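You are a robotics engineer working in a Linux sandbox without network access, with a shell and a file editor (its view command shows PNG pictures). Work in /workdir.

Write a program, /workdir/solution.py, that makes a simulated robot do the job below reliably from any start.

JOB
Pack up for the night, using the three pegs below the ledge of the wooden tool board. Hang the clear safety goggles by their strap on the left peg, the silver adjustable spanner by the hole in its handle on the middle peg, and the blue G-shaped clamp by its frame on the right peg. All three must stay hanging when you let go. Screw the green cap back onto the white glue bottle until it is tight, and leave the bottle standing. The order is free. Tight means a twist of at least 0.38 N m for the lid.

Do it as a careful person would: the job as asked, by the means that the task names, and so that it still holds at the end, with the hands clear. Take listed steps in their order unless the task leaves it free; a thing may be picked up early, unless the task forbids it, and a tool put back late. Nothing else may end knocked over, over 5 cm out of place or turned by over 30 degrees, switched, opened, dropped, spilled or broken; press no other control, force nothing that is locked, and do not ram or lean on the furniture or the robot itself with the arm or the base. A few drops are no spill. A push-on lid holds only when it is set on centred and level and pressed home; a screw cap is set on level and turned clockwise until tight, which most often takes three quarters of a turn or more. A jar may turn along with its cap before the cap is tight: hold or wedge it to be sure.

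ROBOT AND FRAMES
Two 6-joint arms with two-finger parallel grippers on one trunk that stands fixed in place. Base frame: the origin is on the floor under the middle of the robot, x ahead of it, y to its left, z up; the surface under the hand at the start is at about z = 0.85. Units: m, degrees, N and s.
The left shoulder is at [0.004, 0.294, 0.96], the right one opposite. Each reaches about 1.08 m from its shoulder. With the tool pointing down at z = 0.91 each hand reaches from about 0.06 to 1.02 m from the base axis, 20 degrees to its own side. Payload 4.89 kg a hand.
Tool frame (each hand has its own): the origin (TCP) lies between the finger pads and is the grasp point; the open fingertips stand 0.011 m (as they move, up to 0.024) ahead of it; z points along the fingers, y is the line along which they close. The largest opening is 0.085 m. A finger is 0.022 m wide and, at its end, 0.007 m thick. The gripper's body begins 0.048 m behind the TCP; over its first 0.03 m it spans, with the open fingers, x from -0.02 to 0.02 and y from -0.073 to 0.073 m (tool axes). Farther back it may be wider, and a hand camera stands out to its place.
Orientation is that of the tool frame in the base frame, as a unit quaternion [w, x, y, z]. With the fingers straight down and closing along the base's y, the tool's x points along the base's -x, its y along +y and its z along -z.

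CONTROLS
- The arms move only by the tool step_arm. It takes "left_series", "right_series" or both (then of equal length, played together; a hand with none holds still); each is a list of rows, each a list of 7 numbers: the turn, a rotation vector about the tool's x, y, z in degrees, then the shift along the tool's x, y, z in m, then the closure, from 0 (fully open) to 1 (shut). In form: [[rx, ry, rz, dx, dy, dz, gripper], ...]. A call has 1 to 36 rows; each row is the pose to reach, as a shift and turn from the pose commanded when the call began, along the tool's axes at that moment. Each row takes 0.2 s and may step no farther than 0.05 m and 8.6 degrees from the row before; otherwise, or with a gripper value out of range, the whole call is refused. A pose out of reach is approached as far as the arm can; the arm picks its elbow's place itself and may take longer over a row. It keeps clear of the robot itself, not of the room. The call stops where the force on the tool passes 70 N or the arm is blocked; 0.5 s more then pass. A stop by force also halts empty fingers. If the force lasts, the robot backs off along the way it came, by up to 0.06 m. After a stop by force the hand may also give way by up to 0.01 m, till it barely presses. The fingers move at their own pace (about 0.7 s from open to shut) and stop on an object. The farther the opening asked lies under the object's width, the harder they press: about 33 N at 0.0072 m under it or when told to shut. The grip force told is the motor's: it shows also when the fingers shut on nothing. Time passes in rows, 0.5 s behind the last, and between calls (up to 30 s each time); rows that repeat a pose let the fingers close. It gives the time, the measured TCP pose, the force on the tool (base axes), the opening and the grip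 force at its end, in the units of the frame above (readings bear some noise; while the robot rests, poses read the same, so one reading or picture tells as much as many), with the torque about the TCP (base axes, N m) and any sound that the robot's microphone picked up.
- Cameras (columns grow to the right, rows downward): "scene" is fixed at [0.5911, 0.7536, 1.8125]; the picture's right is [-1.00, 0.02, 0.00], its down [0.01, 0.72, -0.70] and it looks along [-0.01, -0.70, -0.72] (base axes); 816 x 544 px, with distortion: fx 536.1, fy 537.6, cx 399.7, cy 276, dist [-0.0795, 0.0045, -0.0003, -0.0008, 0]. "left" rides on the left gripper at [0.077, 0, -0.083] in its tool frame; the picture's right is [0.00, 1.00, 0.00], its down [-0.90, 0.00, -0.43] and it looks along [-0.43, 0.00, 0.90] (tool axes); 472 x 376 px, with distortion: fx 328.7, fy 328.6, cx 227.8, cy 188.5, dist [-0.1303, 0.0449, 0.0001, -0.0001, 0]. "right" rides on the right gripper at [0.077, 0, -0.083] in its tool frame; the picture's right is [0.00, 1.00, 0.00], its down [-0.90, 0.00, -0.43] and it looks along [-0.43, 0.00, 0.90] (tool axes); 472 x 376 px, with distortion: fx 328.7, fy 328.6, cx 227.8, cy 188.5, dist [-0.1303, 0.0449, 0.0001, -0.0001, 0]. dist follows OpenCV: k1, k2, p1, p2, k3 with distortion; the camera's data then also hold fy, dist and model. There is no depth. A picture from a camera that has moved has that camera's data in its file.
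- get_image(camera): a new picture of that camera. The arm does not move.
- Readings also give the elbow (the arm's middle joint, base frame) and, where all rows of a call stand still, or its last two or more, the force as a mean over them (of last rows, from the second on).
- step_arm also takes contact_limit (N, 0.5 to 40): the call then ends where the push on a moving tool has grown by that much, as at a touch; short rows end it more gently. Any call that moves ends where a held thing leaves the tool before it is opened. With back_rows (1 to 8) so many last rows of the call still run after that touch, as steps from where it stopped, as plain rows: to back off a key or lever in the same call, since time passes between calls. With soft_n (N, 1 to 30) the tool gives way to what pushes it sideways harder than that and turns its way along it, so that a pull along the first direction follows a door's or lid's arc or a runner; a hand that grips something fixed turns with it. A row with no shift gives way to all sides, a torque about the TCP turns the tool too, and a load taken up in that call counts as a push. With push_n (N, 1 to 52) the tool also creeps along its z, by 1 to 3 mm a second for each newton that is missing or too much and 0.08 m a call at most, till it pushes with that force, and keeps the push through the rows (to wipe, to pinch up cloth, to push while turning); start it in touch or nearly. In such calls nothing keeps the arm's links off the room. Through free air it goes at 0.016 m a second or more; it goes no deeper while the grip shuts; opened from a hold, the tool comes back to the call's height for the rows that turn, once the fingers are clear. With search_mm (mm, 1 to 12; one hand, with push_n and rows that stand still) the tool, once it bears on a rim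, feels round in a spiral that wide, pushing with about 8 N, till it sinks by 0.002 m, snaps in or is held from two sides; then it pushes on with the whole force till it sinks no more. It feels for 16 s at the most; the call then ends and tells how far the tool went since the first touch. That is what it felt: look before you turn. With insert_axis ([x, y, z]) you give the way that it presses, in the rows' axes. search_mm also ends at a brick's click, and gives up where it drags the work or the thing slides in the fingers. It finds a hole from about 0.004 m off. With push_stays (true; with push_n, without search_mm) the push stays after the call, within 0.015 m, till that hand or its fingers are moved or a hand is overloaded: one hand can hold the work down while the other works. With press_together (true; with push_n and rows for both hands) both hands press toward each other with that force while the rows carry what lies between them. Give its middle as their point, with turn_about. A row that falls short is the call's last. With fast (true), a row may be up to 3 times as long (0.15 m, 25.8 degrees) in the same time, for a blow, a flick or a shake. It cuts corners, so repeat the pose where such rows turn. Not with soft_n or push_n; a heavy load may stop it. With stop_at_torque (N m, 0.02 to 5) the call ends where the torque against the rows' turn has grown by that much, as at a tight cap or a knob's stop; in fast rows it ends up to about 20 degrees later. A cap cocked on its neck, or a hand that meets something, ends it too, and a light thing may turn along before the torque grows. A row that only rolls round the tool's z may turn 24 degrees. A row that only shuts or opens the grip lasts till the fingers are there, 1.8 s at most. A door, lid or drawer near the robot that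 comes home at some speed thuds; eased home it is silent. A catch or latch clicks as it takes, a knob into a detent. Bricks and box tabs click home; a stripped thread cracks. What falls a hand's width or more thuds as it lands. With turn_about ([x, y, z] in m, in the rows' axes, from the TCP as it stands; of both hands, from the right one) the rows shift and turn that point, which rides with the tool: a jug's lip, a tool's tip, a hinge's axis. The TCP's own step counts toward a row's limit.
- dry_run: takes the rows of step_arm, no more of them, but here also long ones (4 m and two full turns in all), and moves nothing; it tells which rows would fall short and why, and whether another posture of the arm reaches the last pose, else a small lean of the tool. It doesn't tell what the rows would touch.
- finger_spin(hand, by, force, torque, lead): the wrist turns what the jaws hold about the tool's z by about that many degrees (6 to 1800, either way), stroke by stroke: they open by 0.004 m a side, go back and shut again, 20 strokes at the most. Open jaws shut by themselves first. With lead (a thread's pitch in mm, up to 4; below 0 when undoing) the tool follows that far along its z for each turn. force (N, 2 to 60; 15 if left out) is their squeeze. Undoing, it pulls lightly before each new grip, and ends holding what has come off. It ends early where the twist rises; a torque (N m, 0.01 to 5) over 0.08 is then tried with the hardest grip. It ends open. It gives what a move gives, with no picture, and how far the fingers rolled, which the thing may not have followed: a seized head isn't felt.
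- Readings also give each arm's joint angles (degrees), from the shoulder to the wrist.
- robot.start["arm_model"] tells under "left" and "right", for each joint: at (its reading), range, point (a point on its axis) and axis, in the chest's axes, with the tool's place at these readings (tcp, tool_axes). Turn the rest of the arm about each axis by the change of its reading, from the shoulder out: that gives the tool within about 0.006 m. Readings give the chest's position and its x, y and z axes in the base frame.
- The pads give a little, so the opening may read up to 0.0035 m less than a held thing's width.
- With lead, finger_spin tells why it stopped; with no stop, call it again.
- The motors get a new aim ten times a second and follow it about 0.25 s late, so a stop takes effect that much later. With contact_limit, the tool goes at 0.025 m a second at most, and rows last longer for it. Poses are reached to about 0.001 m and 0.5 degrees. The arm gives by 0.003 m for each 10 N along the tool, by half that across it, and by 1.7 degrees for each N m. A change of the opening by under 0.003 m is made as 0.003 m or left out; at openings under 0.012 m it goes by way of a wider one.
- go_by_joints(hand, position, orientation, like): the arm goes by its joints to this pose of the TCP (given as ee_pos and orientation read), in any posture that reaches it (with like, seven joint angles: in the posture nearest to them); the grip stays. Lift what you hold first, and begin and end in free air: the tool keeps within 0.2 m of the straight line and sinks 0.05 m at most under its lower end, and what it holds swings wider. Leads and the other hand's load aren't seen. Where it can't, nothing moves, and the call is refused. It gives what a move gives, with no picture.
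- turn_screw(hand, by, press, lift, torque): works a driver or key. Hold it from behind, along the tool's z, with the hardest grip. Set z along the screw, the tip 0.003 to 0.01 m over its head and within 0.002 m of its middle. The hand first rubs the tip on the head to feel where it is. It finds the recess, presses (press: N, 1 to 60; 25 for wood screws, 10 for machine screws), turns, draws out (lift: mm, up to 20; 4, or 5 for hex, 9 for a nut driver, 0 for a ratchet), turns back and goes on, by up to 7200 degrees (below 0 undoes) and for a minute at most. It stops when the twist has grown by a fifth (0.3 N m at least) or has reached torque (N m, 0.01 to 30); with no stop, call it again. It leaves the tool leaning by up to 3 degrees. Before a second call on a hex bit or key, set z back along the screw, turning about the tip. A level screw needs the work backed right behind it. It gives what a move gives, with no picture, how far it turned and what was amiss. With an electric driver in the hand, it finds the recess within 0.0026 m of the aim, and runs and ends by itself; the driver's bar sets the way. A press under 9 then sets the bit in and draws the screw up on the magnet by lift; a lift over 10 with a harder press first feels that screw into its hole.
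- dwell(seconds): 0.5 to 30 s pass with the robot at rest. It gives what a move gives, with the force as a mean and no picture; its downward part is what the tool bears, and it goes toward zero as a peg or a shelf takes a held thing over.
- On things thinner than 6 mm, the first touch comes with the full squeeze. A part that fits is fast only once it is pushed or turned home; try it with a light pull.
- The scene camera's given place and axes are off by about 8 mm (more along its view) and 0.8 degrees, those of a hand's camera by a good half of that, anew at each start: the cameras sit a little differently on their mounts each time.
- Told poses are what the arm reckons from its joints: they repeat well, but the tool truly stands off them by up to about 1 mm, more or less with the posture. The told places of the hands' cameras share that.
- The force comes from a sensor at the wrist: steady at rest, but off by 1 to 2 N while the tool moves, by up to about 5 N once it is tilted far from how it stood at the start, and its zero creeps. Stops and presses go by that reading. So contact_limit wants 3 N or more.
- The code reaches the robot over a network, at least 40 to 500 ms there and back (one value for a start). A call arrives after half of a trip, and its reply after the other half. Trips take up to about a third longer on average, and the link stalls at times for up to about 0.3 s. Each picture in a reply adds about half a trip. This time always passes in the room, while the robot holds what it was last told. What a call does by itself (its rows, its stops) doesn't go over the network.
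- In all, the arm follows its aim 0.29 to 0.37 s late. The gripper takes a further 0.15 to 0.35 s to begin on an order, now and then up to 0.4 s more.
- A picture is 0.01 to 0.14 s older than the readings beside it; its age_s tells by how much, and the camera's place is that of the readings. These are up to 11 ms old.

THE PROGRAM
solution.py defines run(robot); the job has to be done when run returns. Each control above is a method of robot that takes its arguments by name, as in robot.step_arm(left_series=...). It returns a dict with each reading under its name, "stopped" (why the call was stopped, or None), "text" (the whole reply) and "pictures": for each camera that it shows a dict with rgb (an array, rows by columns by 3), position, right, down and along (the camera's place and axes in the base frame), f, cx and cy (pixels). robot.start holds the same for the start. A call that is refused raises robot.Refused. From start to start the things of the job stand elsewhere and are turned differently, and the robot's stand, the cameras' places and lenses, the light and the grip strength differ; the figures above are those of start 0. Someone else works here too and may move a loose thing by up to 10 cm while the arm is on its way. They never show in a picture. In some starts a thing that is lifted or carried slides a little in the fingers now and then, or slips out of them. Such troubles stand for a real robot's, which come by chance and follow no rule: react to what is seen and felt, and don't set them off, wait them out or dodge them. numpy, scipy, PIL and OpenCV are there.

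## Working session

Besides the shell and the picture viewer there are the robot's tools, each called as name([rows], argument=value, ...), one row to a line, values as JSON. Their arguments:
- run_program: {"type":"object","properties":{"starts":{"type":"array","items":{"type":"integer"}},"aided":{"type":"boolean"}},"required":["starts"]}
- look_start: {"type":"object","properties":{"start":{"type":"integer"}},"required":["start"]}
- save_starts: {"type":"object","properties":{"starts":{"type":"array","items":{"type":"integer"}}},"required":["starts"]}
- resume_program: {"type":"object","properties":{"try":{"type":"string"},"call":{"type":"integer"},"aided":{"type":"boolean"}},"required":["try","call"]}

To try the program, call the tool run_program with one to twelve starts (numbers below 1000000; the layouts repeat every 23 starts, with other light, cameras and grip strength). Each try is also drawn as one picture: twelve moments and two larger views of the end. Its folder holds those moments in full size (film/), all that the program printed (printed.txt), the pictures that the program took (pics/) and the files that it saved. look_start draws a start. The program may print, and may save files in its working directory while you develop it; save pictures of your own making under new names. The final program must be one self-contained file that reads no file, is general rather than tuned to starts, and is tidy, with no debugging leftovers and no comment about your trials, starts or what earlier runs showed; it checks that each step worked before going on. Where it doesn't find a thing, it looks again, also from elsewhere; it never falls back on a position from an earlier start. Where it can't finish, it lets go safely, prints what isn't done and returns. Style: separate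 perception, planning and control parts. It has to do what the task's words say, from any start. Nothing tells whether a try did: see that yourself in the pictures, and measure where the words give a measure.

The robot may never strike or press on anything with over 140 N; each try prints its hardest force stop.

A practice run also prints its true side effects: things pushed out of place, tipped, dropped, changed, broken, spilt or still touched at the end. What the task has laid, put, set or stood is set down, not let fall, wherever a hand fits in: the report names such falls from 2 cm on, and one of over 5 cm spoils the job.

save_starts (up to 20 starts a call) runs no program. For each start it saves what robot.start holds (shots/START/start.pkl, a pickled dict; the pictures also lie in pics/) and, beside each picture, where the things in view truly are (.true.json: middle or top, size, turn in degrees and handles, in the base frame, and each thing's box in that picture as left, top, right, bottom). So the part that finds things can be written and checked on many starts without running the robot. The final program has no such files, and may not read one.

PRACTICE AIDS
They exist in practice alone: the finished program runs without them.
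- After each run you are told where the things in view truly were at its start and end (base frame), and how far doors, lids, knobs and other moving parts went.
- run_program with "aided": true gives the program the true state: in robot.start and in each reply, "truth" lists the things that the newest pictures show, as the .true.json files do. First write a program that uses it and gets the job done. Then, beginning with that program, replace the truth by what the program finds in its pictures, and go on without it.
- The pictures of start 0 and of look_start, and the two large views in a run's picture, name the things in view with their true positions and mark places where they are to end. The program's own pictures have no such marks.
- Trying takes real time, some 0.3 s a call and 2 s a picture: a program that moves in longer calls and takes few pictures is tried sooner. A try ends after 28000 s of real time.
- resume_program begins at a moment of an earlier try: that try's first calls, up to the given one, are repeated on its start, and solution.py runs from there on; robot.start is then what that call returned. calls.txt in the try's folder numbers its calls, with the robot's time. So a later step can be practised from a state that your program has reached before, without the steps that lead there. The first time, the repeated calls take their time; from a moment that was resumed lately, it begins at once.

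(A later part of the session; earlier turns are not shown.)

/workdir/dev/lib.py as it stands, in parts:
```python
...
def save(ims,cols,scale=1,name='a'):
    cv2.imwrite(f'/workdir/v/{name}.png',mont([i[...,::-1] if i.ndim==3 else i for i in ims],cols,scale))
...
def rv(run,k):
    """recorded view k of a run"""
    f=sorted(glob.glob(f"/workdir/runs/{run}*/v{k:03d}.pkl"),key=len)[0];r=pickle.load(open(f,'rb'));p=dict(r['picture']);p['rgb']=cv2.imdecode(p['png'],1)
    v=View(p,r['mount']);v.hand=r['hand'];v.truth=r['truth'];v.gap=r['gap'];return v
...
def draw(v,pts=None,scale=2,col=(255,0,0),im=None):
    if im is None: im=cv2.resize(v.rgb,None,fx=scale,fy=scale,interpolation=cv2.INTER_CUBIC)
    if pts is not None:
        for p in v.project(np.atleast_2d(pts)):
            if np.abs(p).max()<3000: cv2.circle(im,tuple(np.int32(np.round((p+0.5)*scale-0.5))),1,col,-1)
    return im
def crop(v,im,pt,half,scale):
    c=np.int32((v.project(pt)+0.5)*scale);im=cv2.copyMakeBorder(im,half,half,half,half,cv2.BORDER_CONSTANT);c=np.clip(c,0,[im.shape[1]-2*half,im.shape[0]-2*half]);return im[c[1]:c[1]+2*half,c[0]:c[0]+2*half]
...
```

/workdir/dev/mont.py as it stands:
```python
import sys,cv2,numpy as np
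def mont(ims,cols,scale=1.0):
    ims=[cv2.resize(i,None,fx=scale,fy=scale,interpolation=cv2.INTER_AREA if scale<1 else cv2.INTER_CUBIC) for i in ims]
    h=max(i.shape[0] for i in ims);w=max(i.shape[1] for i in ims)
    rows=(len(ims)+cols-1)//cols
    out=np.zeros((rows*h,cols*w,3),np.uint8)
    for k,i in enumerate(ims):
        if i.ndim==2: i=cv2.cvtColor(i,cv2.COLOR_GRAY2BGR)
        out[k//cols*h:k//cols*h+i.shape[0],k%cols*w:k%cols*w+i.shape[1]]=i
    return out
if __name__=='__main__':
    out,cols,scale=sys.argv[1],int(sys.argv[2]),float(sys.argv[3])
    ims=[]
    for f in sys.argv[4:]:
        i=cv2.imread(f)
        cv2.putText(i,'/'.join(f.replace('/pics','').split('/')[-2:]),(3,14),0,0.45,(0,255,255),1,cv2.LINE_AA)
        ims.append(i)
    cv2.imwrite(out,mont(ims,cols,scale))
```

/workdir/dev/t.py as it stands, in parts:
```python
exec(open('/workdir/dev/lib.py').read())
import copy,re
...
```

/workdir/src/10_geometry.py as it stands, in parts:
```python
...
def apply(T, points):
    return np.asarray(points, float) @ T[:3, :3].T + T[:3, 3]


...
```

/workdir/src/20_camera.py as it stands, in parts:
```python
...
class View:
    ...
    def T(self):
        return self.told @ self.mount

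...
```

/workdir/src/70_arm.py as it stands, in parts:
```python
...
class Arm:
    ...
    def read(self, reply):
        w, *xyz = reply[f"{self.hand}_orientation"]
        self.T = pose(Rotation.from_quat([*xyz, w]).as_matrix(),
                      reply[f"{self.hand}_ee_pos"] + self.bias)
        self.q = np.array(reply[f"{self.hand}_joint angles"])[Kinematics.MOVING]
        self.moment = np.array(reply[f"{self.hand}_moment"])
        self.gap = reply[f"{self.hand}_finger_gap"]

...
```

```bash
cd /workdir; python3 dev/summ.py 027; grep -n -E 'thread|miss|graze|went|SETBACK|inhand span|truth adj' runs/027_start347/log.txt | cut -c1-190
```

```text
start305 go5.2 [v22 inh go 1.00 2,-3,5 r-3,0] low(-2,-0,-33) H1.00/-34 | sp21.2 [v32 inh sp 1.00 6,0,0 r-2,0] went4/0.0 went29/0.0 low(-2,-0,-28) H0.92/-34 | cl21.6 low(-1,0,-38) H0.96/-34 | ca29.5 bo58.3 seat-10 turn253 tw3:0.58
start318 go4.7 [v22 inh go 1.00 4,-2,5 r-4,-0] low(-2,-0,-33) H1.00/-19 | [v28 still sp 0.01] sp21.6 went4/0.0 went30/0.0 low(-2,0,-27) H0.80/-30 | cl21.6 <<c143 v46 the clamp slipped out of the fingers>> cl21.6 low(3,0,-37) H0.97/-37 | ca29.1 bo58.5 seat-10 turn254 tw3:0.55
start321 go4.8 [v22 inh go 1.00 2,-2,4 r-3,0] low(1,-1,-33) H1.00/-34 | sp21.2 went4/0.0 went30/0.0 low(-1,-0,-27) H0.82/-34 | cl21.6 low(-3,1,-38) H0.97/-36 | ca29.2 bo58.8 seat0 srch(0,0,-9) turn253 tw4:0.59
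start333 go4.9 [v22 inh go 1.00 2,-1,4 r-4,0] low(1,-0,-33) H1.00/-34 | sp21.6 went3/0.0 went30/0.0 low(-2,0,-29) H0.90/-36 | cl21.6 low(-1,-1,-37) H0.98/-37 | bo59.7 aside45 ca29.2 bo59.7 seat-10 turn253 tw3:0.57
start347 go5.1 [v22 inh go 1.00 -1,-3,5 r-3,0] low(0,0,-34) H1.00/-40 | bo58.7 aside20 [v33 still sp 0.09] sp21.3 went2/2.1 <<c137 v45 the spanner's hole did not go onto the peg>> [v46 inh sp 1.00 5,-1,-0 r-8,-0] went2/5.4 <<c156 v51 the spanner's hole did not go onto the peg>> [v52 inh sp 1.00 5,0,-1 r-8,-0] went3/7.2 <<c173 v57 the spanner's hole did not go onto the peg>> [v58 inh sp 0.92 6,0,-0 r-4,-0] went3/0.0 went29/0.0 low(-1,-0,-30) H0.64/-29 | cl21.7 low(-1,-0,-38) H0.97/-39 | ca29.6 bo59.7 seat-9 turn253 tw3:0.57
start373 go4.4 [v22 inh go 1.00 3,-2,5 r-4,-0] low(-0,0,-35) H1.00/-38 | sp21.3 went3/0.0 went30/0.0 low(-2,-2,-27) H0.91/-36 | cl22.1 low(-2,0,-38) H0.97/-40 | ca29.6 bo58.8 seat-10 turn253 tw3:0.57
start401 go5.2 [v22 inh go 1.00 -0,-2,3 r-1,0] low(-0,0,-34) H1.00/-34 | sp21.6 went3/0.0 went30/0.0 low(-2,0,-27) H0.91/-34 | cl21.6 low(-2,1,-37) H0.98/-36 | ca29.6 bo58.5 seat-1 srch(-5,-1,-10) turn253 tw2:0.55
start427 go4.5 [v22 inh go 1.00 4,-3,4 r-3,-0] low(-2,0,-34) H1.00/-22 | sp21.3 went4/0.0 went30/0.0 low(-1,-1,-29) H0.88/-35 | cl21.6 low(-0,-0,-38) H0.97/-36 | ca29.1 bo59.1 seat-9 turn253 tw3:0.57
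start458 go4.5 [v22 inh go 1.00 4,-1,3 r-4,-0] low(-1,-0,-34) H1.00/-36 | sp21.6 went4/0.0 went30/0.0 low(-3,-1,-29) H0.90/-42 | cl21.6 low(-1,-1,-37) H0.96/-36 | bo58.9 aside45 ca29.1 bo58.9 seat-10 turn253 tw3:0.55
start487 go5.3 [v22 inh go 1.00 1,-2,4 r-3,0] low(0,0,-33) H1.00/-38 | bo59.6 aside30 [v31 still sp 0.70] sp21.3 went3/0.0 went29/0.0 low(-0,-2,-26) H0.91/-35 | cl21.6 <<c145 v43 thud>> <<c145 v43 the clamp slipped out of the fingers>> cl21.6 low(-1,-1,-37) H1.00/-45 | ca29.1 bo59.6 seat-9 turn253 tw3:0.53
start513 go4.3 [v22 inh go 1.00 2,-1,3 r-4,0] low(-0,0,-33) H1.00/-36 | sp21.6 went3/0.0 went29/0.0 low(-2,-1,-30) H0.84/-38 | cl21.6 low(-1,-1,-37) H0.98/-35 | bo59.5 aside20 ca29.3 bo59.5 seat-10 turn253 tw4:0.59
start546 go5.1 [v22 inh go 1.00 -0,-2,4 r-3,0] low(-1,0,-34) H1.00/-43 | sp21.3 went4/0.0 went30/0.0 low(-4,-0,-28) H0.90/-37 | cl21.7 low(-1,1,-38) H0.97/-36 | ca29.3 bo57.6 seat-9 turn253 tw3:0.59
2:c0 t0 v0    truth adjustable spanner [454. -76. 858.  83.   0.]
52:c100 t220 v32    truth adjustable spanner [456. -12. 858.  82.   0.]
53:c101 t220 v32    truth adjustable spanner [456.  -1. 858.  82.   0.]
63:c122 t253 v40    truth adjustable spanner [456.  -1. 887.  82.   0.]
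64:c123 t256 v40    truth adjustable spanner [ 455.   -1. 1172.   82.    0.]
66:c124 t261 v40    truth adjustable spanner [ 810.   35. 1151.  118.   86.]
67:c126 t262 v41 inhand spanner 1.0000 [ 0.0009 -0.0011  0.    ] [-0.     -0.6135 -0.    ] 0.0213 @[0.82   0.0205 1.2407] -61.6
68:c127 t265 v41    truth adjustable spanner [ 930.   42. 1139.  124.   85.]
69:c128 t265 v42 inhand spanner 1.0000 [ 0.  0. -0.] [ 0.     -0.1095 -0.    ] 0.0213 @[0.9409 0.028  1.2298] -58.3
70:c129 t266 v42    truth adjustable spanner [ 930.  -14. 1141.  124.   85.]
71:c130 t266 v43 inhand spanner 1.0000 [ 0.0001  0.     -0.    ] [ 0.     -0.9233 -0.    ] 0.0213 @[ 0.9392 -0.0283  1.2321] -63.6
72:c130 t266 v43 thread [ 0.0012 -0.001  -0.0005]
73:c131 t269 v43    truth adjustable spanner [ 949.   13. 1138.  125.   84.]
74:c132 t269 v44 miss [-0.0003 -0.0005]
75:c133 t270 v44    truth adjustable spanner [ 950.   14. 1139.  130.   83.]
76:c133 t270 v44 miss [0.0006 0.0011]
77:c134 t271 v44    truth adjustable spanner [ 950.   13. 1136.  123.   85.]
78:c135 t275 v44    truth adjustable spanner [ 968.   14. 1135.   69.   93.]
79:c136 t275 v45 went 0.0025 0.0021 [ 0.001  -0.0004 -0.0022]
80:c137 t277 v45    truth adjustable spanner [ 955.   14. 1135.   73.   92.]
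81:c137 t277 v45 SETBACK the spanner's hole did not go onto the peg
82:c138 t281 v45    truth adjustable spanner [ 839.   15. 1146.   73.   92.]
84:c140 t283 v45    truth adjustable spanner [ 814.   31. 1146.   63.   92.]
85:c142 t284 v46 inhand spanner 1.0000 [ 0.0047 -0.0006 -0.0001] [ 0.     -8.3694 -0.    ] 0.0213 @[0.811  0.0208 1.2403] -126.0
87:c143 t285 v46    truth adjustable spanner [ 810.   31. 1149.  138.   85.]
88:c145 t286 v47 inhand spanner 1.0000 [-0.0001 -0.0001 -0.    ] [ 0.     -1.7793  0.    ] 0.0213 @[0.82   0.021  1.2424] -57.3
89:c146 t289 v47    truth adjustable spanner [ 929.   39. 1140.  146.   83.]
90:c147 t289 v48 inhand spanner 1.0000 [ 0.0001  0.     -0.    ] [-0.      0.3538 -0.    ] 0.0213 @[0.9403 0.0286 1.2325] -43.4
91:c148 t291 v48    truth adjustable spanner [ 930.  -17. 1139.  146.   83.]
92:c149 t291 v49 inhand spanner 1.0000 [ 0.0001  0.     -0.    ] [-0.      0.3404  0.    ] 0.0213 @[ 0.9414 -0.0273  1.2305] -41.5
93:c149 t291 v49 thread [ 0.0004 -0.0011 -0.0003]
94:c150 t295 v49    truth adjustable spanner [ 949.    9. 1137.  142.   83.]
95:c151 t295 v50 miss [-0.0003 -0.0007]
96:c152 t296 v50    truth adjustable spanner [ 950.    9. 1134.  139.   84.]
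97:c152 t296 v50 miss [-0.0006 -0.001 ]
98:c154 t301 v50    truth adjustable spanner [ 969.    9. 1134.   54.   93.]
99:c155 t301 v51 went 0.0024 0.0054 [ 0.0015  0.0002 -0.0024]
100:c156 t303 v51    truth adjustable spanner [ 955.   10. 1133.   61.   93.]
101:c156 t303 v51 SETBACK the spanner's hole did not go onto the peg
102:c157 t306 v51    truth adjustable spanner [ 840.   10. 1143.   61.   93.]
104:c159 t308 v51    truth adjustable spanner [ 816.   32. 1145.   58.   93.]
105:c161 t309 v52 inhand spanner 1.0000 [ 0.0053  0.0002 -0.0006] [ 0.     -8.0943 -0.    ] 0.0217 @[0.8124 0.0224 1.2392] -122.2
107:c162 t311 v52    truth adjustable spanner [ 812.   23. 1148. -179.   85.]
108:c164 t312 v53 inhand spanner 1.0000 [-0.0003 -0.0001 -0.    ] [ 0.     -1.0743 -0.    ] 0.0217 @[0.8195 0.0215 1.2424] -0.4
109:c165 t314 v53    truth adjustable spanner [ 931.   31. 1137. -178.   84.]
110:c166 t314 v54 inhand spanner 1.0000 [ 0.  0. -0.] [-0.      0.3337  0.    ] 0.0217 @[0.9409 0.0284 1.2304] 0.6
111:c167 t316 v54    truth adjustable spanner [ 931.  -26. 1138. -179.   84.]
112:c168 t316 v55 inhand spanner 1.0000 [-0.  0. -0.] [ 0.     -0.0385  0.    ] 0.0217 @[ 0.941  -0.0285  1.2315] -0.3
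113:c168 t316 v55 thread [ 0.0007 -0.0011  0.0002]
114:c169 t319 v55    truth adjustable spanner [ 950.    1. 1136. -178.   84.]
115:c170 t319 v56 miss [-0.0003  0.0001]
116:c170 t319 v56 miss [-0.0003  0.0001]
117:c171 t323 v56    truth adjustable spanner [ 971.    1. 1134.   -3.   95.]
118:c172 t323 v57 went 0.0031 0.0072 [ 0.0008  0.0005 -0.0033]
119:c173 t325 v57    truth adjustable spanner [ 957.    1. 1134.    1.   94.]
120:c173 t325 v57 SETBACK the spanner's hole did not go onto the peg
121:c174 t328 v57    truth adjustable spanner [ 841.    2. 1145.    2.   94.]
123:c176 t330 v57    truth adjustable spanner [ 817.   23. 1146.   -6.   94.]
124:c177 t332 v57    truth adjustable spanner [ 818.   25. 1147.    0.   95.]
125:c178 t332 v58 inhand spanner 0.9167 [ 0.0061  0.0003 -0.0002] [ 0.     -3.5815 -0.    ] 0.0217 @[0.8155 0.0222 1.237 ] -8.7
127:c179 t333 v58    truth adjustable spanner [ 817.   24. 1152.    1.   91.]
128:c180 t334 v58    truth adjustable spanner [ 817.   23. 1151.  -38.   91.]
129:c181 t334 v59 inhand spanner 0.9167 [-0.0009 -0.0002 -0.    ] [ 0.     -1.8307 -0.    ] 0.0217 @[0.8198 0.0219 1.2429] 5.1
130:c182 t336 v59    truth adjustable spanner [ 936.   30. 1140. -168.   89.]
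131:c183 t336 v60 inhand spanner 0.9444 [-0.0004 -0.0001 -0.    ] [ 0.     -0.6577 -0.    ] 0.0217 @[0.9407 0.0277 1.2314] -0.0
132:c184 t338 v60    truth adjustable spanner [ 934.  -25. 1139. -179.   89.]
133:c185 t338 v61 inhand spanner 1.0000 [-0.0003 -0.     -0.    ] [ 0.     -0.6844 -0.    ] 0.0217 @[ 0.9391 -0.0277  1.2314] -1.1
134:c185 t338 v61 thread [ 0.0001 -0.0006 -0.0002]
135:c186 t341 v61    truth adjustable spanner [ 953.    1. 1137.  180.   87.]
136:c187 t341 v62 miss [ 0.0003 -0.0007]
137:c188 t342 v62 miss [0.0004 0.0004]
138:c190 t347 v62    truth adjustable spanner [ 968.    1. 1135. -167.   88.]
139:c191 t347 v63 went 0.0032 0.0000 [-0.0007  0.     -0.0038]
140:c192 t351 v63    truth adjustable spanner [ 994.    2. 1133. -179.   88.]
141:c193 t351 v64 went 0.0291 0.0000 [ 0.0001  0.0009 -0.0297]
143:c195 t355 v64    truth adjustable spanner [ 996.    1. 1132.  172.   89.]
```

```bash
cd /workdir && cat > /tmp/a.py <<'E'
exec(open('/workdir/dev/lib.py').read())
run='027_start347'
ims=[]
for k in (42,43,44,45,48,49,50,51,54,55,56,57,60,61,62,63):
    v=rv(run,k)
    im=draw(v,None,4)
    c=apply(v.tool,[0.077,0,0.018])
    im=crop(v,im,c,260,4) if k%6 in (2,3) else cv2.resize(im[:1100,300:1600],(520,440))
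    im=cv2.copyMakeBorder(im,0,520-im.shape[0],0,0,cv2.BORDER_CONSTANT)
    cv2.putText(im,str(k),(5,30),0,1,(255,255,0),2);ims.append(im)
save(ims,4,0.75)
E
python3 /tmp/a.py; grep -E ' (mount|pegs|hang) ' runs/027_start347/log.txt | cut -c1-220
```

```text
c21 t38 v9 mount left [ 0.0031  0.0003 -0.0028] 0.8495 576
c41 t75 v18 mount right [ 0.0047 -0.0017  0.0007] 0.8502 616
c41 t75 v18 pegs [([0.9715, 0.2488, 1.2283]), ([ 0.9704, -0.0005,  1.2283]), ([ 0.9684, -0.2484,  1.228 ])]
c54 t126 v21 hang goggles left [ 0. -7.  0.] [ -1.6911  48.9421  60.8525 201.7973  87.6715 127.3071]
c58 t134 v22 hang goggles left [ 0. -7.  0.] [ -0.9723  48.8761  59.3705 198.2287  90.9762 126.8765]
c123 t256 v40 hang spanner right [-0. -0. -8.] [  23.0403   66.7698   30.6017  181.9108  113.5936 -169.8094]
c139 t282 v45 hang spanner right [-0. -0. -5.] [  22.7876   65.4084   32.1518  180.3337  113.1269 -172.1349]
c142 t284 v46 hang spanner right [-0. -0. -5.] [  22.3917   61.601    33.4337  168.9224  111.3522 -168.8405]
c158 t307 v51 hang spanner right [-0. -0. -5.] [  22.336    61.246    33.3994  167.3979  111.0852 -168.4446]
c161 t309 v52 hang spanner right [0. 0. 0.] [  21.8577   59.7051   30.1557  153.9217  110.4366 -170.3624]
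c175 t330 v57 hang spanner right [0. 0. 0.] [  21.8266   59.6615   29.7463  152.655   110.2765 -170.0923]
c178 t332 v58 hang spanner right [0. 0. 0.] [  21.5572   60.6199   24.6337  144.803   109.3887 -168.9589]
c215 t393 v68 hang clamp right [ 0.2356 -2.9938 -8.9979] [   6.2693   52.5672   58.3398  198.8889   96.9142 -170.7562]
```

View /workdir/v/a.png

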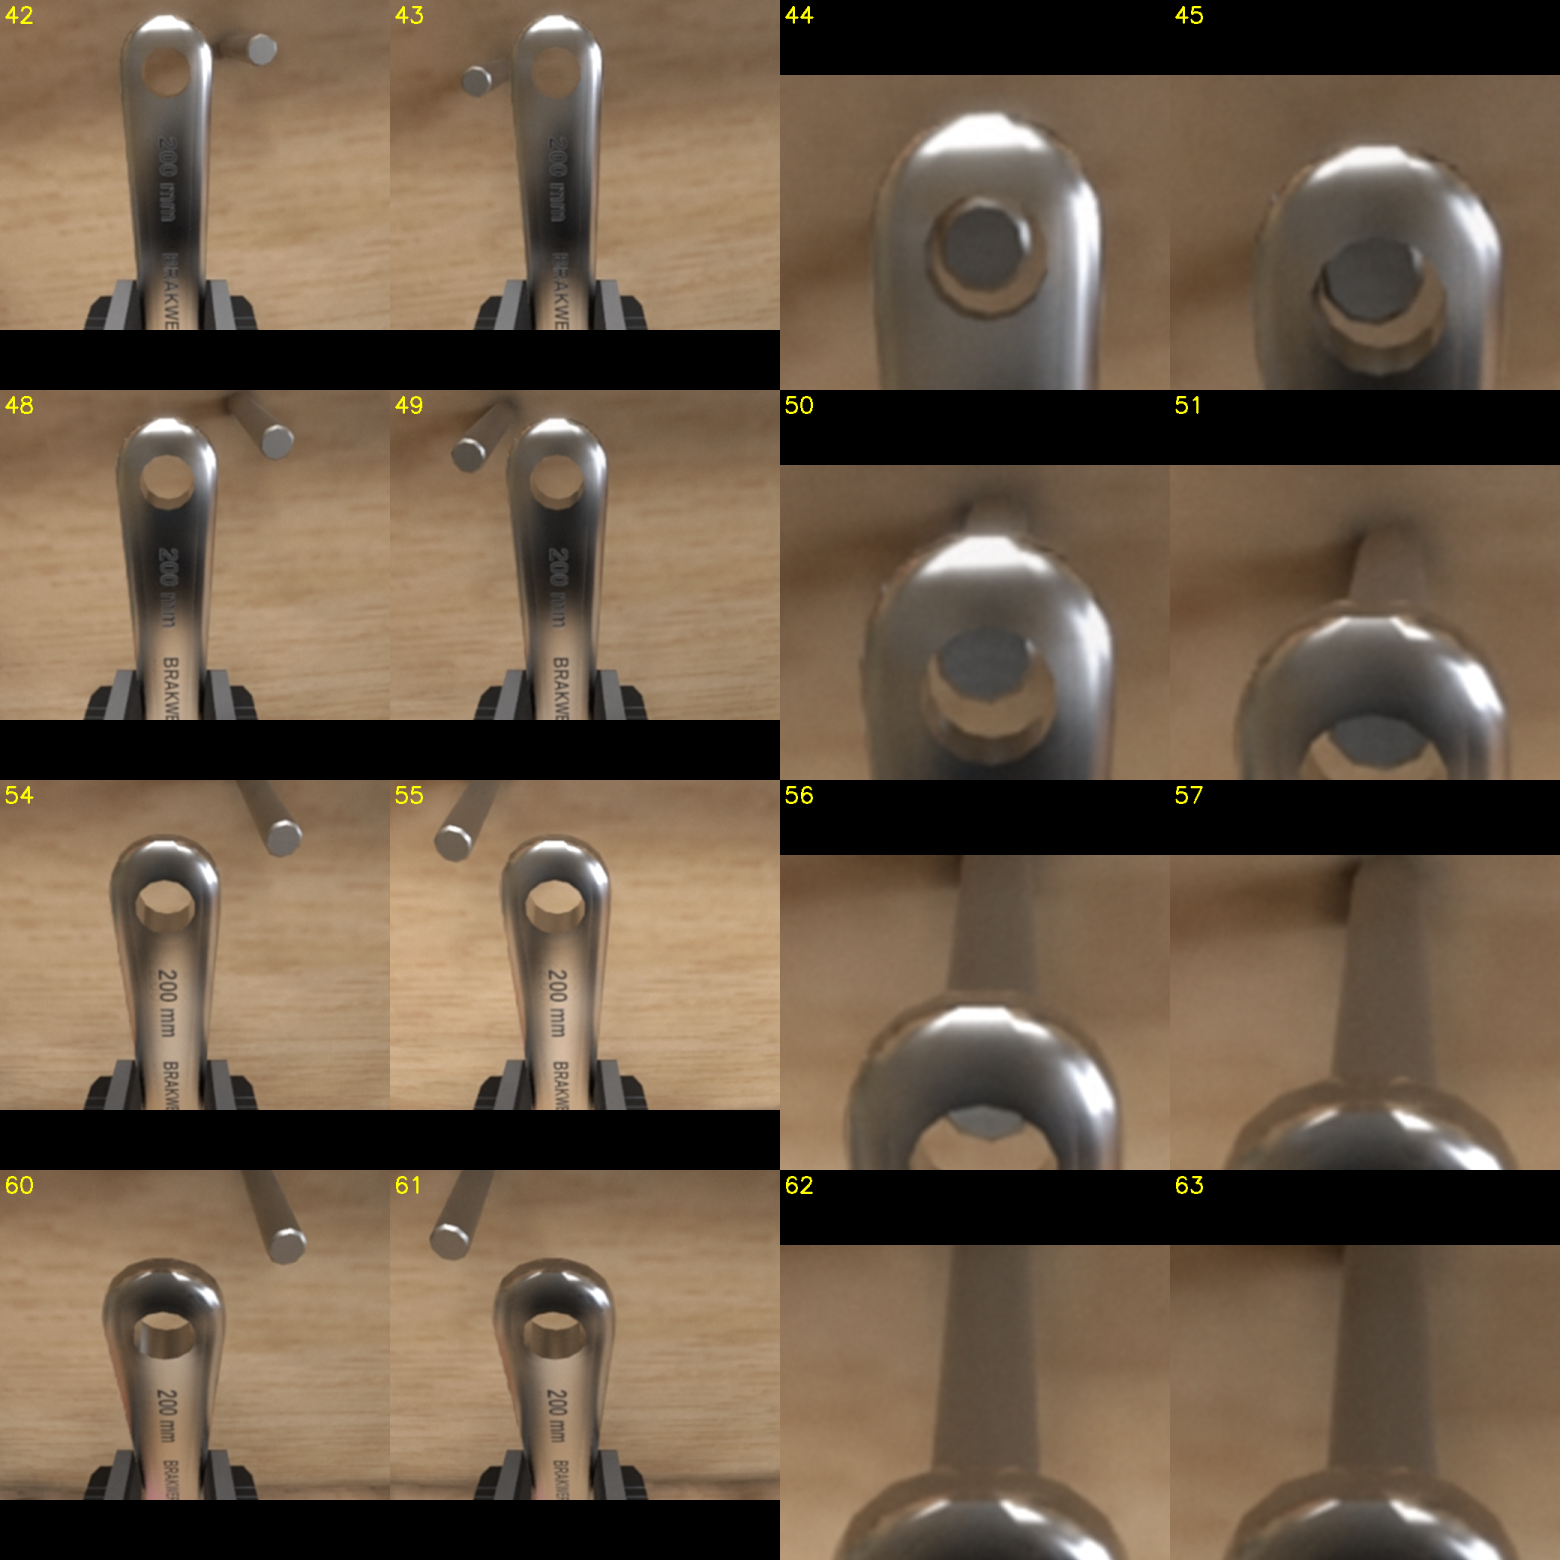

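```bash
cd /workdir && cat > /tmp/b.py <<'E'
import glob,re,numpy as np
def nums(s): return [float(x) for x in re.findall(r'-?\d+\.?\d*(?:e-?\d+)?',s)]
for d in sorted(glob.glob('/workdir/runs/02[1-7]*')):
    out=[]
    for l in open(d+'/log.txt'):
        w=l.split();k=w[3];n=nums(' '.join(w[4:]))
        if k=='hang' and w[4]=='spanner': out.append(f'\n   {w[5][0]} r{n[2]:.0f} el{n[5]:.0f} w{n[7]:.0f}')
        if k=='miss': out.append(f'm({n[0]*1e3:.1f},{n[1]*1e3:.1f})')
        if k=='went': out.append(f'W({n[2]*1e3:.1f},{n[3]*1e3:.1f})'+('X' if n[1]>0.0008 else '') if len(n)>3 else 'w')
        if k=='graze': out.append('gz')
    if out: print(d.split('/')[-1],' '.join(out).replace('\n  ','',1))
E
python3 /tmp/b.py
```

```text
021_start130  r r-8 el48 w114 m(-0.0,-0.2) m(-0.0,-0.2) W(0.4,-29.7)
021_start225  r r-8 el43 w109 m(0.7,0.7) m(0.4,0.1) W(-0.5,-30.7)
021_start227  l r8 el18 w109 m(0.0,-0.3) m(0.0,-0.3) W(-0.4,6.2) m(-0.5,0.3) m(-0.1,0.3) W(-0.6,-29.7)
021_start230  l r8 el41 w109 
   l r5 el42 w109 m(-0.1,0.8) m(0.1,-0.8) W(-0.3,8.9) m(0.1,0.5) m(-0.2,0.3) W(0.3,3.5) m(-0.3,0.7) m(0.1,0.3) W(-0.6,-7.4)X m(0.7,0.7) m(-0.6,-0.4) W(-0.6,10.0) m(0.5,-0.3) m(-0.1,0.9) W(0.2,7.1) m(0.3,0.1) m(0.3,0.1) W(-0.3,-28.3)
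021_start233  l r8 el17 w109 m(0.0,-0.2) m(0.0,-0.2) W(-0.1,-30.4)
021_start238  r r12 el46 w108 
   r r12 el46 w109 m(0.1,0.5) m(-0.1,0.5) W(-0.2,-29.3)
021_start239  l r8 el16 w112 m(0.7,-0.1) m(-0.5,0.2) W(-0.4,7.0) m(-0.3,0.6) m(-0.5,0.8) W(-0.2,5.9) m(0.4,0.4) m(0.9,0.2) W(-0.2,6.9) m(-0.1,-0.2) m(-0.1,-0.2) W(-0.5,6.0) m(0.0,0.2) m(0.0,0.2) W(0.9,-29.5)
021_start247  l r8 el18 w108 
   l r8 el20 w108 m(-0.2,-0.2) m(-0.2,-0.2) W(-0.0,7.5) m(-0.3,-0.2) m(-0.3,-0.2) W(0.5,-29.4)
021_start265  l r8 el42 w109 
   l r8 el43 w108 m(-0.1,-0.7) m(0.6,0.7) W(-0.1,-30.1)
021_start267  l r8 el42 w109 m(-0.4,0.2) m(-0.4,0.2) W(-0.3,-29.1)
021_start269  r r-8 el17 w108 m(0.6,0.6) m(-0.4,-0.1) W(0.4,-30.3)
021_start277  l r8 el42 w109 m(0.7,0.0) m(-0.5,-0.1) W(0.4,-29.9)Traceback (most recent call last):
  File "/tmp/b.py", line 5, in <module>
    for l in open(d+'/log.txt'):
             ~~~~^^^^^^^^^^^^^^
FileNotFoundError: [Errno 2] No such file or directory: '/workdir/runs/022_start230/log.txt'
```

```bash
cd /workdir && sed -i "s#'/workdir/runs/02\[1-7\]\*'#'/workdir/runs/'+__import__('sys').argv[1]+'*'#" /tmp/b.py && cp /tmp/b.py dev/thread.py && python3 dev/thread.py 027 | cut -c1-200; ls runs | sed 's/_.*//' | uniq -c | tail -12; ls runs/022_start230 runs/025*
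```

```text
027_start305  r r-8 el30 w113 m(0.0,-0.2) m(0.0,-0.2) W(0.1,-0.3) W(0.2,0.7)
027_start318  l r8 el41 w109 m(0.1,-0.7) m(-0.3,0.7) W(-0.2,-0.2) W(0.1,0.2)
027_start321  r r12 el60 w110 m(0.3,0.1) m(0.3,0.1) W(-0.3,-0.0) W(0.1,-0.3)
027_start333  r r12 el35 w112 m(-0.6,0.8) m(-0.6,0.1) W(0.6,-0.4) W(-0.2,0.6)
027_start347  r r-8 el31 w114 m(-0.3,-0.5) m(0.6,1.1) W(1.0,-0.4)X 
   r r-5 el32 w113 
   r r-5 el33 w111 m(-0.3,-0.7) m(-0.6,-1.0) W(1.5,0.2)X 
   r r-5 el33 w111 
   r r0 el30 w110 m(-0.3,0.1) m(-0.3,0.1) W(0.8,0.5)X 
   r r0 el30 w110 
   r r0 el25 w109 m(0.3,-0.7) m(0.4,0.4) W(-0.7,0.0) W(0.1,0.9)
027_start373  r r12 el37 w111 m(0.3,-0.7) m(-0.4,0.0) W(0.5,0.7) W(-0.0,-0.0)
027_start401  r r-8 el48 w115 m(-0.3,0.0) m(-0.3,0.0) W(-0.3,0.3) W(0.1,0.4)
027_start427  r r12 el48 w108 m(-0.2,0.1) m(-0.2,0.1) W(0.1,-0.1) W(0.1,0.0)
027_start458  l r8 el31 w112 
   l r5 el33 w112 m(0.2,0.1) m(0.2,0.1) W(0.2,-0.3) W(-0.2,0.2)
027_start487  r r12 el38 w111 m(-0.8,0.1) m(0.8,-0.3) W(-0.4,0.9) W(0.5,-0.5)
027_start513  l r-12 el53 w112 m(0.1,-0.2) m(0.1,-0.2) W(-0.2,-0.5) W(0.3,0.1)
027_start546  l r8 el18 w109 m(0.3,0.3) m(0.3,0.3) W(-0.2,0.0) W(0.5,-0.2)
      1 012
      1 013
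      3 014
     10 015
     12 016
     12 021
      1 022
      1 023
      1 024
      1 025
     10 026
     12 027
runs/022_start230:
calls.txt
film
film.png
printed.txt
solution.py

runs/025_start265:
calls.txt
film
film.png
pics
printed.txt
solution.py
t.png
```

```bash
cd /workdir && sed -n '126,133p' runs/027_start347/calls.txt && cat > solution.py <<'E'
import numpy as np
from scipy.spatial.transform import Rotation as R
np.set_printoptions(precision=2,suppress=True,linewidth=200)
def T_(r):
    w,*x=r["right_orientation"];T=np.eye(4);T[:3,:3]=R.from_quat([*x,w]).as_matrix();T[:3,3]=r["right_ee_pos"];return T
def run(robot):
    T0=T_(robot.start);C=np.zeros(3);H=np.array([0.075,0,0.018,1])
    def go(tag,p,n,hold=0,**o):
        nonlocal C
        p=np.array(p)*1e-3;d=p-C
        rows=[[0,0,0,*(d*(i+1)/n).tolist(),1.0] for i in range(n)];rows+=[rows[-1]]*hold
        r=robot.step_arm(right_series=rows,**o);C=p
        D=np.linalg.inv(T0)@T_(r)
        print(tag,'hole',((D@H-H)[:3]-C)*1e3,'tcp',(D[:3,3]-C)*1e3,'rot',np.degrees(R.from_matrix(D[:3,:3]).as_rotvec()),r["stopped"] or '')
    def wait():
        r=robot.dwell(seconds=1.0);D=np.linalg.inv(T0)@T_(r);print('  wait hole',((D@H-H)[:3]-C)*1e3)
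    for k in range(4):
        go('back',[0,28,-30],3);go('fwd ',[0,28,-10],2)
        if k<2: wait()
        go('feel',[0,28,5],15,contact_limit=10)
    for k in range(3):
        go('side',[0,0,-15],3);go('diag',[0,28,0],3)
    for k in range(4): go('same',[0,28,0],1)
    for k in range(4): go('tiny',[0.3*(k+1),28,0],1)
    for k in range(3):
        go('back',[0,28,-30],3,4);go('fwd ',[0,28,-10],2,4)
E
```

```text
126 262.5 s get_image
127 264.7 s step_arm
128 264.8 s get_image
129 266.1 s step_arm
130 266.2 s get_image
131 269.2 s step_arm
132 269.3 s get_image
133 270.4 s step_arm
```

resume_program(try="027_start347", call=129)

```text
start 347: the program ran to its end; ended at 324 s after 34 calls; force stops 0; side effects: adjustable spanner is still touched; picture: runs/028_start347/film.png
truly, at the start (base frame, m): g clamp middle [0.383, -0.392, 0.863], turned 100.0 degrees; adjustable spanner middle [0.454, -0.076, 0.858], turned 83.0 degrees; safety goggles middle [0.371, 0.279, 0.887], turned 102.0 degrees; glue bottle middle [0.342, -0.097, 0.934], turned 62.0 degrees
truly, at the end (base frame, m): g clamp middle [0.383, -0.392, 0.863], turned 100.0 degrees; adjustable spanner middle [0.92, -0.04, 1.134], turned 116.0 degrees; middle peg top [1.01, 0.0, 1.229], turned -90.0 degrees; safety goggles middle [1.001, 0.25, 1.151], turned -103.0 degrees; glue bottle middle [0.324, -0.087, 0.934], turned 62.0 degrees; lid middle [0.95, -0.23, 1.033], turned -90.0 degrees; spring clamp middle [1.02, -0.086, 1.372], turned -90.0 degrees; wax tin lid middle [0.92, -0.09, 0.881], turned -90.0 degrees; wax tin middle [0.92, -0.09, 0.867], turned -90.0 degrees; oil bottle middle [0.95, -0.23, 0.944], turned -90.0 degrees; ink pad middle [0.98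, 0.015, 0.856], turned -6.0 degrees; rubber stamp middle [0.97, 0.1, 0.889], turned -102.0 degrees; felt polishing block middle [0.75, -0.07, 0.871], turned -57.0 degrees; index card middle [0.85, 0.1, 0.851], turned -87.0 degrees; oil dish middle [0.77, -0.22, 0.873], turned -90.0 degrees; left dowel middle [0.62, 0.45, 0.898], slid to 0.0 (shut 0.0, open 0.014)
truly, parts that move: right dowel slides from 0 (shut) to 14 (open) mm: 0 at the start, 0 to 0 on the way, 0 at the end; left dowel slides from 0 (shut) to 14 (open) mm: 0 at the start, 0 to 0 on the way, 0 at the end; left bench drawer slides from 0 (shut) to 360 (open) mm: 0 at the start, 0 to 0 on the way, 0 at the end; middle bench drawer slides from 0 (shut) to 360 (open) mm: 0 at the start, 0 to 0 on the way, 0 at the end
 tcp [ 0.11 -0.35  0.4 ] rot [ 0.08 -0.01  0.08] 
fwd  hole [-0.51  0.38 -0.42] tcp [-0.51  0.44 -0.43] rot [ 0.16 -0.01 -0.01] 
  wait hole [-0.24  0.38 -0.55]
feel hole [-0.36 -0.04 -0.08] tcp [-0.36 -0.04 -0.08] rot [0. 0. 0.] 
back hole [0.36 0.22 0.08] tcp [0.36 0.22 0.08] rot [0. 0. 0.] 
fwd  hole [-0.51  0.14 -0.04] tcp [-0.51  0.14 -0.04] rot [0. 0. 0.] 
  wait hole [-0.23  0.17 -0.16]
feel hole [-0.18 -0.17 -0.1 ] tcp [-0.18 -0.17 -0.1 ] rot [0. 0. 0.] 
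back hole [-0.18  0.17 -0.06] tcp [-0.18  0.1  -0.07] rot [ 0.08 -0.01  0.08] 
fwd  hole [-0.33  0.29 -0.35] tcp [-0.33  0.22 -0.36] rot [ 0.08 -0.01  0.08] 
feel hole [-0.61  0.47 -0.14] tcp [-0.61  0.4  -0.15] rot [ 0.08 -0.01  0.08] 
back hole [0.22 0.01 0.1 ] tcp [ 0.22 -0.06  0.09] rot [ 0.08 -0.01  0.08] 
fwd  hole [-0.44  0.1  -0.44] tcp [-0.44  0.23 -0.44] rot [ 0.08 -0.   -0.08] 
feel hole [ 0.06  0.07 -0.21] tcp [ 0.06  0.21 -0.22] rot [ 0.08 -0.   -0.08] 
side hole [-0.22  0.06 -0.35] tcp [-0.22 -0.01 -0.35] rot [ 0.08 -0.01  0.08] 
diag hole [-0.09 -0.36  0.07] tcp [-0.09 -0.43  0.06] rot [ 0.08 -0.01  0.08] 
side hole [-0.26 -0.27 -0.44] tcp [-0.25 -0.21 -0.46] rot [ 0.16 -0.01 -0.01] 
diag hole [ 0.56  0.23 -0.48] tcp [ 0.56  0.29 -0.49] rot [ 0.16 -0.01 -0.01] 
side hole [-0.1  -0.56 -0.37] tcp [-0.1  -0.63 -0.38] rot [ 0.08 -0.01  0.08] 
diag hole [ 0.15  0.32 -0.44] tcp [ 0.16  0.25 -0.45] rot [ 0.08 -0.01  0.08] 
same hole [ 0.03  0.14 -0.44] tcp [ 0.03  0.06 -0.44] rot [ 0.08 -0.01  0.08] 
same hole [ 0.13  0.12 -0.45] tcp [ 0.13  0.05 -0.45] rot [ 0.08 -0.01  0.08] 
same hole [ 0.13  0.12 -0.45] tcp [ 0.13  0.05 -0.45] rot [ 0.08 -0.01  0.08] 
same hole [ 0.03  0.14 -0.44] tcp [ 0.03  0.06 -0.44] rot [ 0.08 -0.01  0.08] 
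tiny hole [-0.17  0.12 -0.45] tcp [-0.17  0.05 -0.45] rot [ 0.08 -0.01  0.08] 
tiny hole [-0.07  0.07 -0.39] tcp [-0.07 -0.01 -0.39] rot [ 0.08 -0.01  0.08] 
tiny hole [-0.37 -0.01 -0.39] tcp [-0.37 -0.01 -0.39] rot [0. 0. 0.] 
tiny hole [-0.01  0.2  -0.15] tcp [-0.01  0.2  -0.15] rot [0. 0. 0.] 
back hole [-0.06  0.05  0.33] tcp [-0.06 -0.02  0.32] rot [ 0.08 -0.01  0.08] 
fwd  hole [ 0.05  0.04 -0.29] tcp [ 0.05 -0.04 -0.3 ] rot [ 0.08 -0.01  0.08] 
back hole [ 0.28 -0.09 -0.11] tcp [ 0.28 -0.17 -0.12] rot [ 0.08 -0.01  0.08] 
fwd  hole [ 0.23 -0.19 -0.21] tcp [ 0.23 -0.27 -0.22] rot [ 0.08 -0.01  0.08] 
back hole [-0.19 -0.33 -0.47] tcp [-0.19 -0.4  -0.48] rot [ 0.08 -0.01  0.08] 
fwd  hole [-0.26 -0.23  0.04] tcp [-0.26 -0.3   0.03] rot [ 0.08 -0.01  0.08]
```

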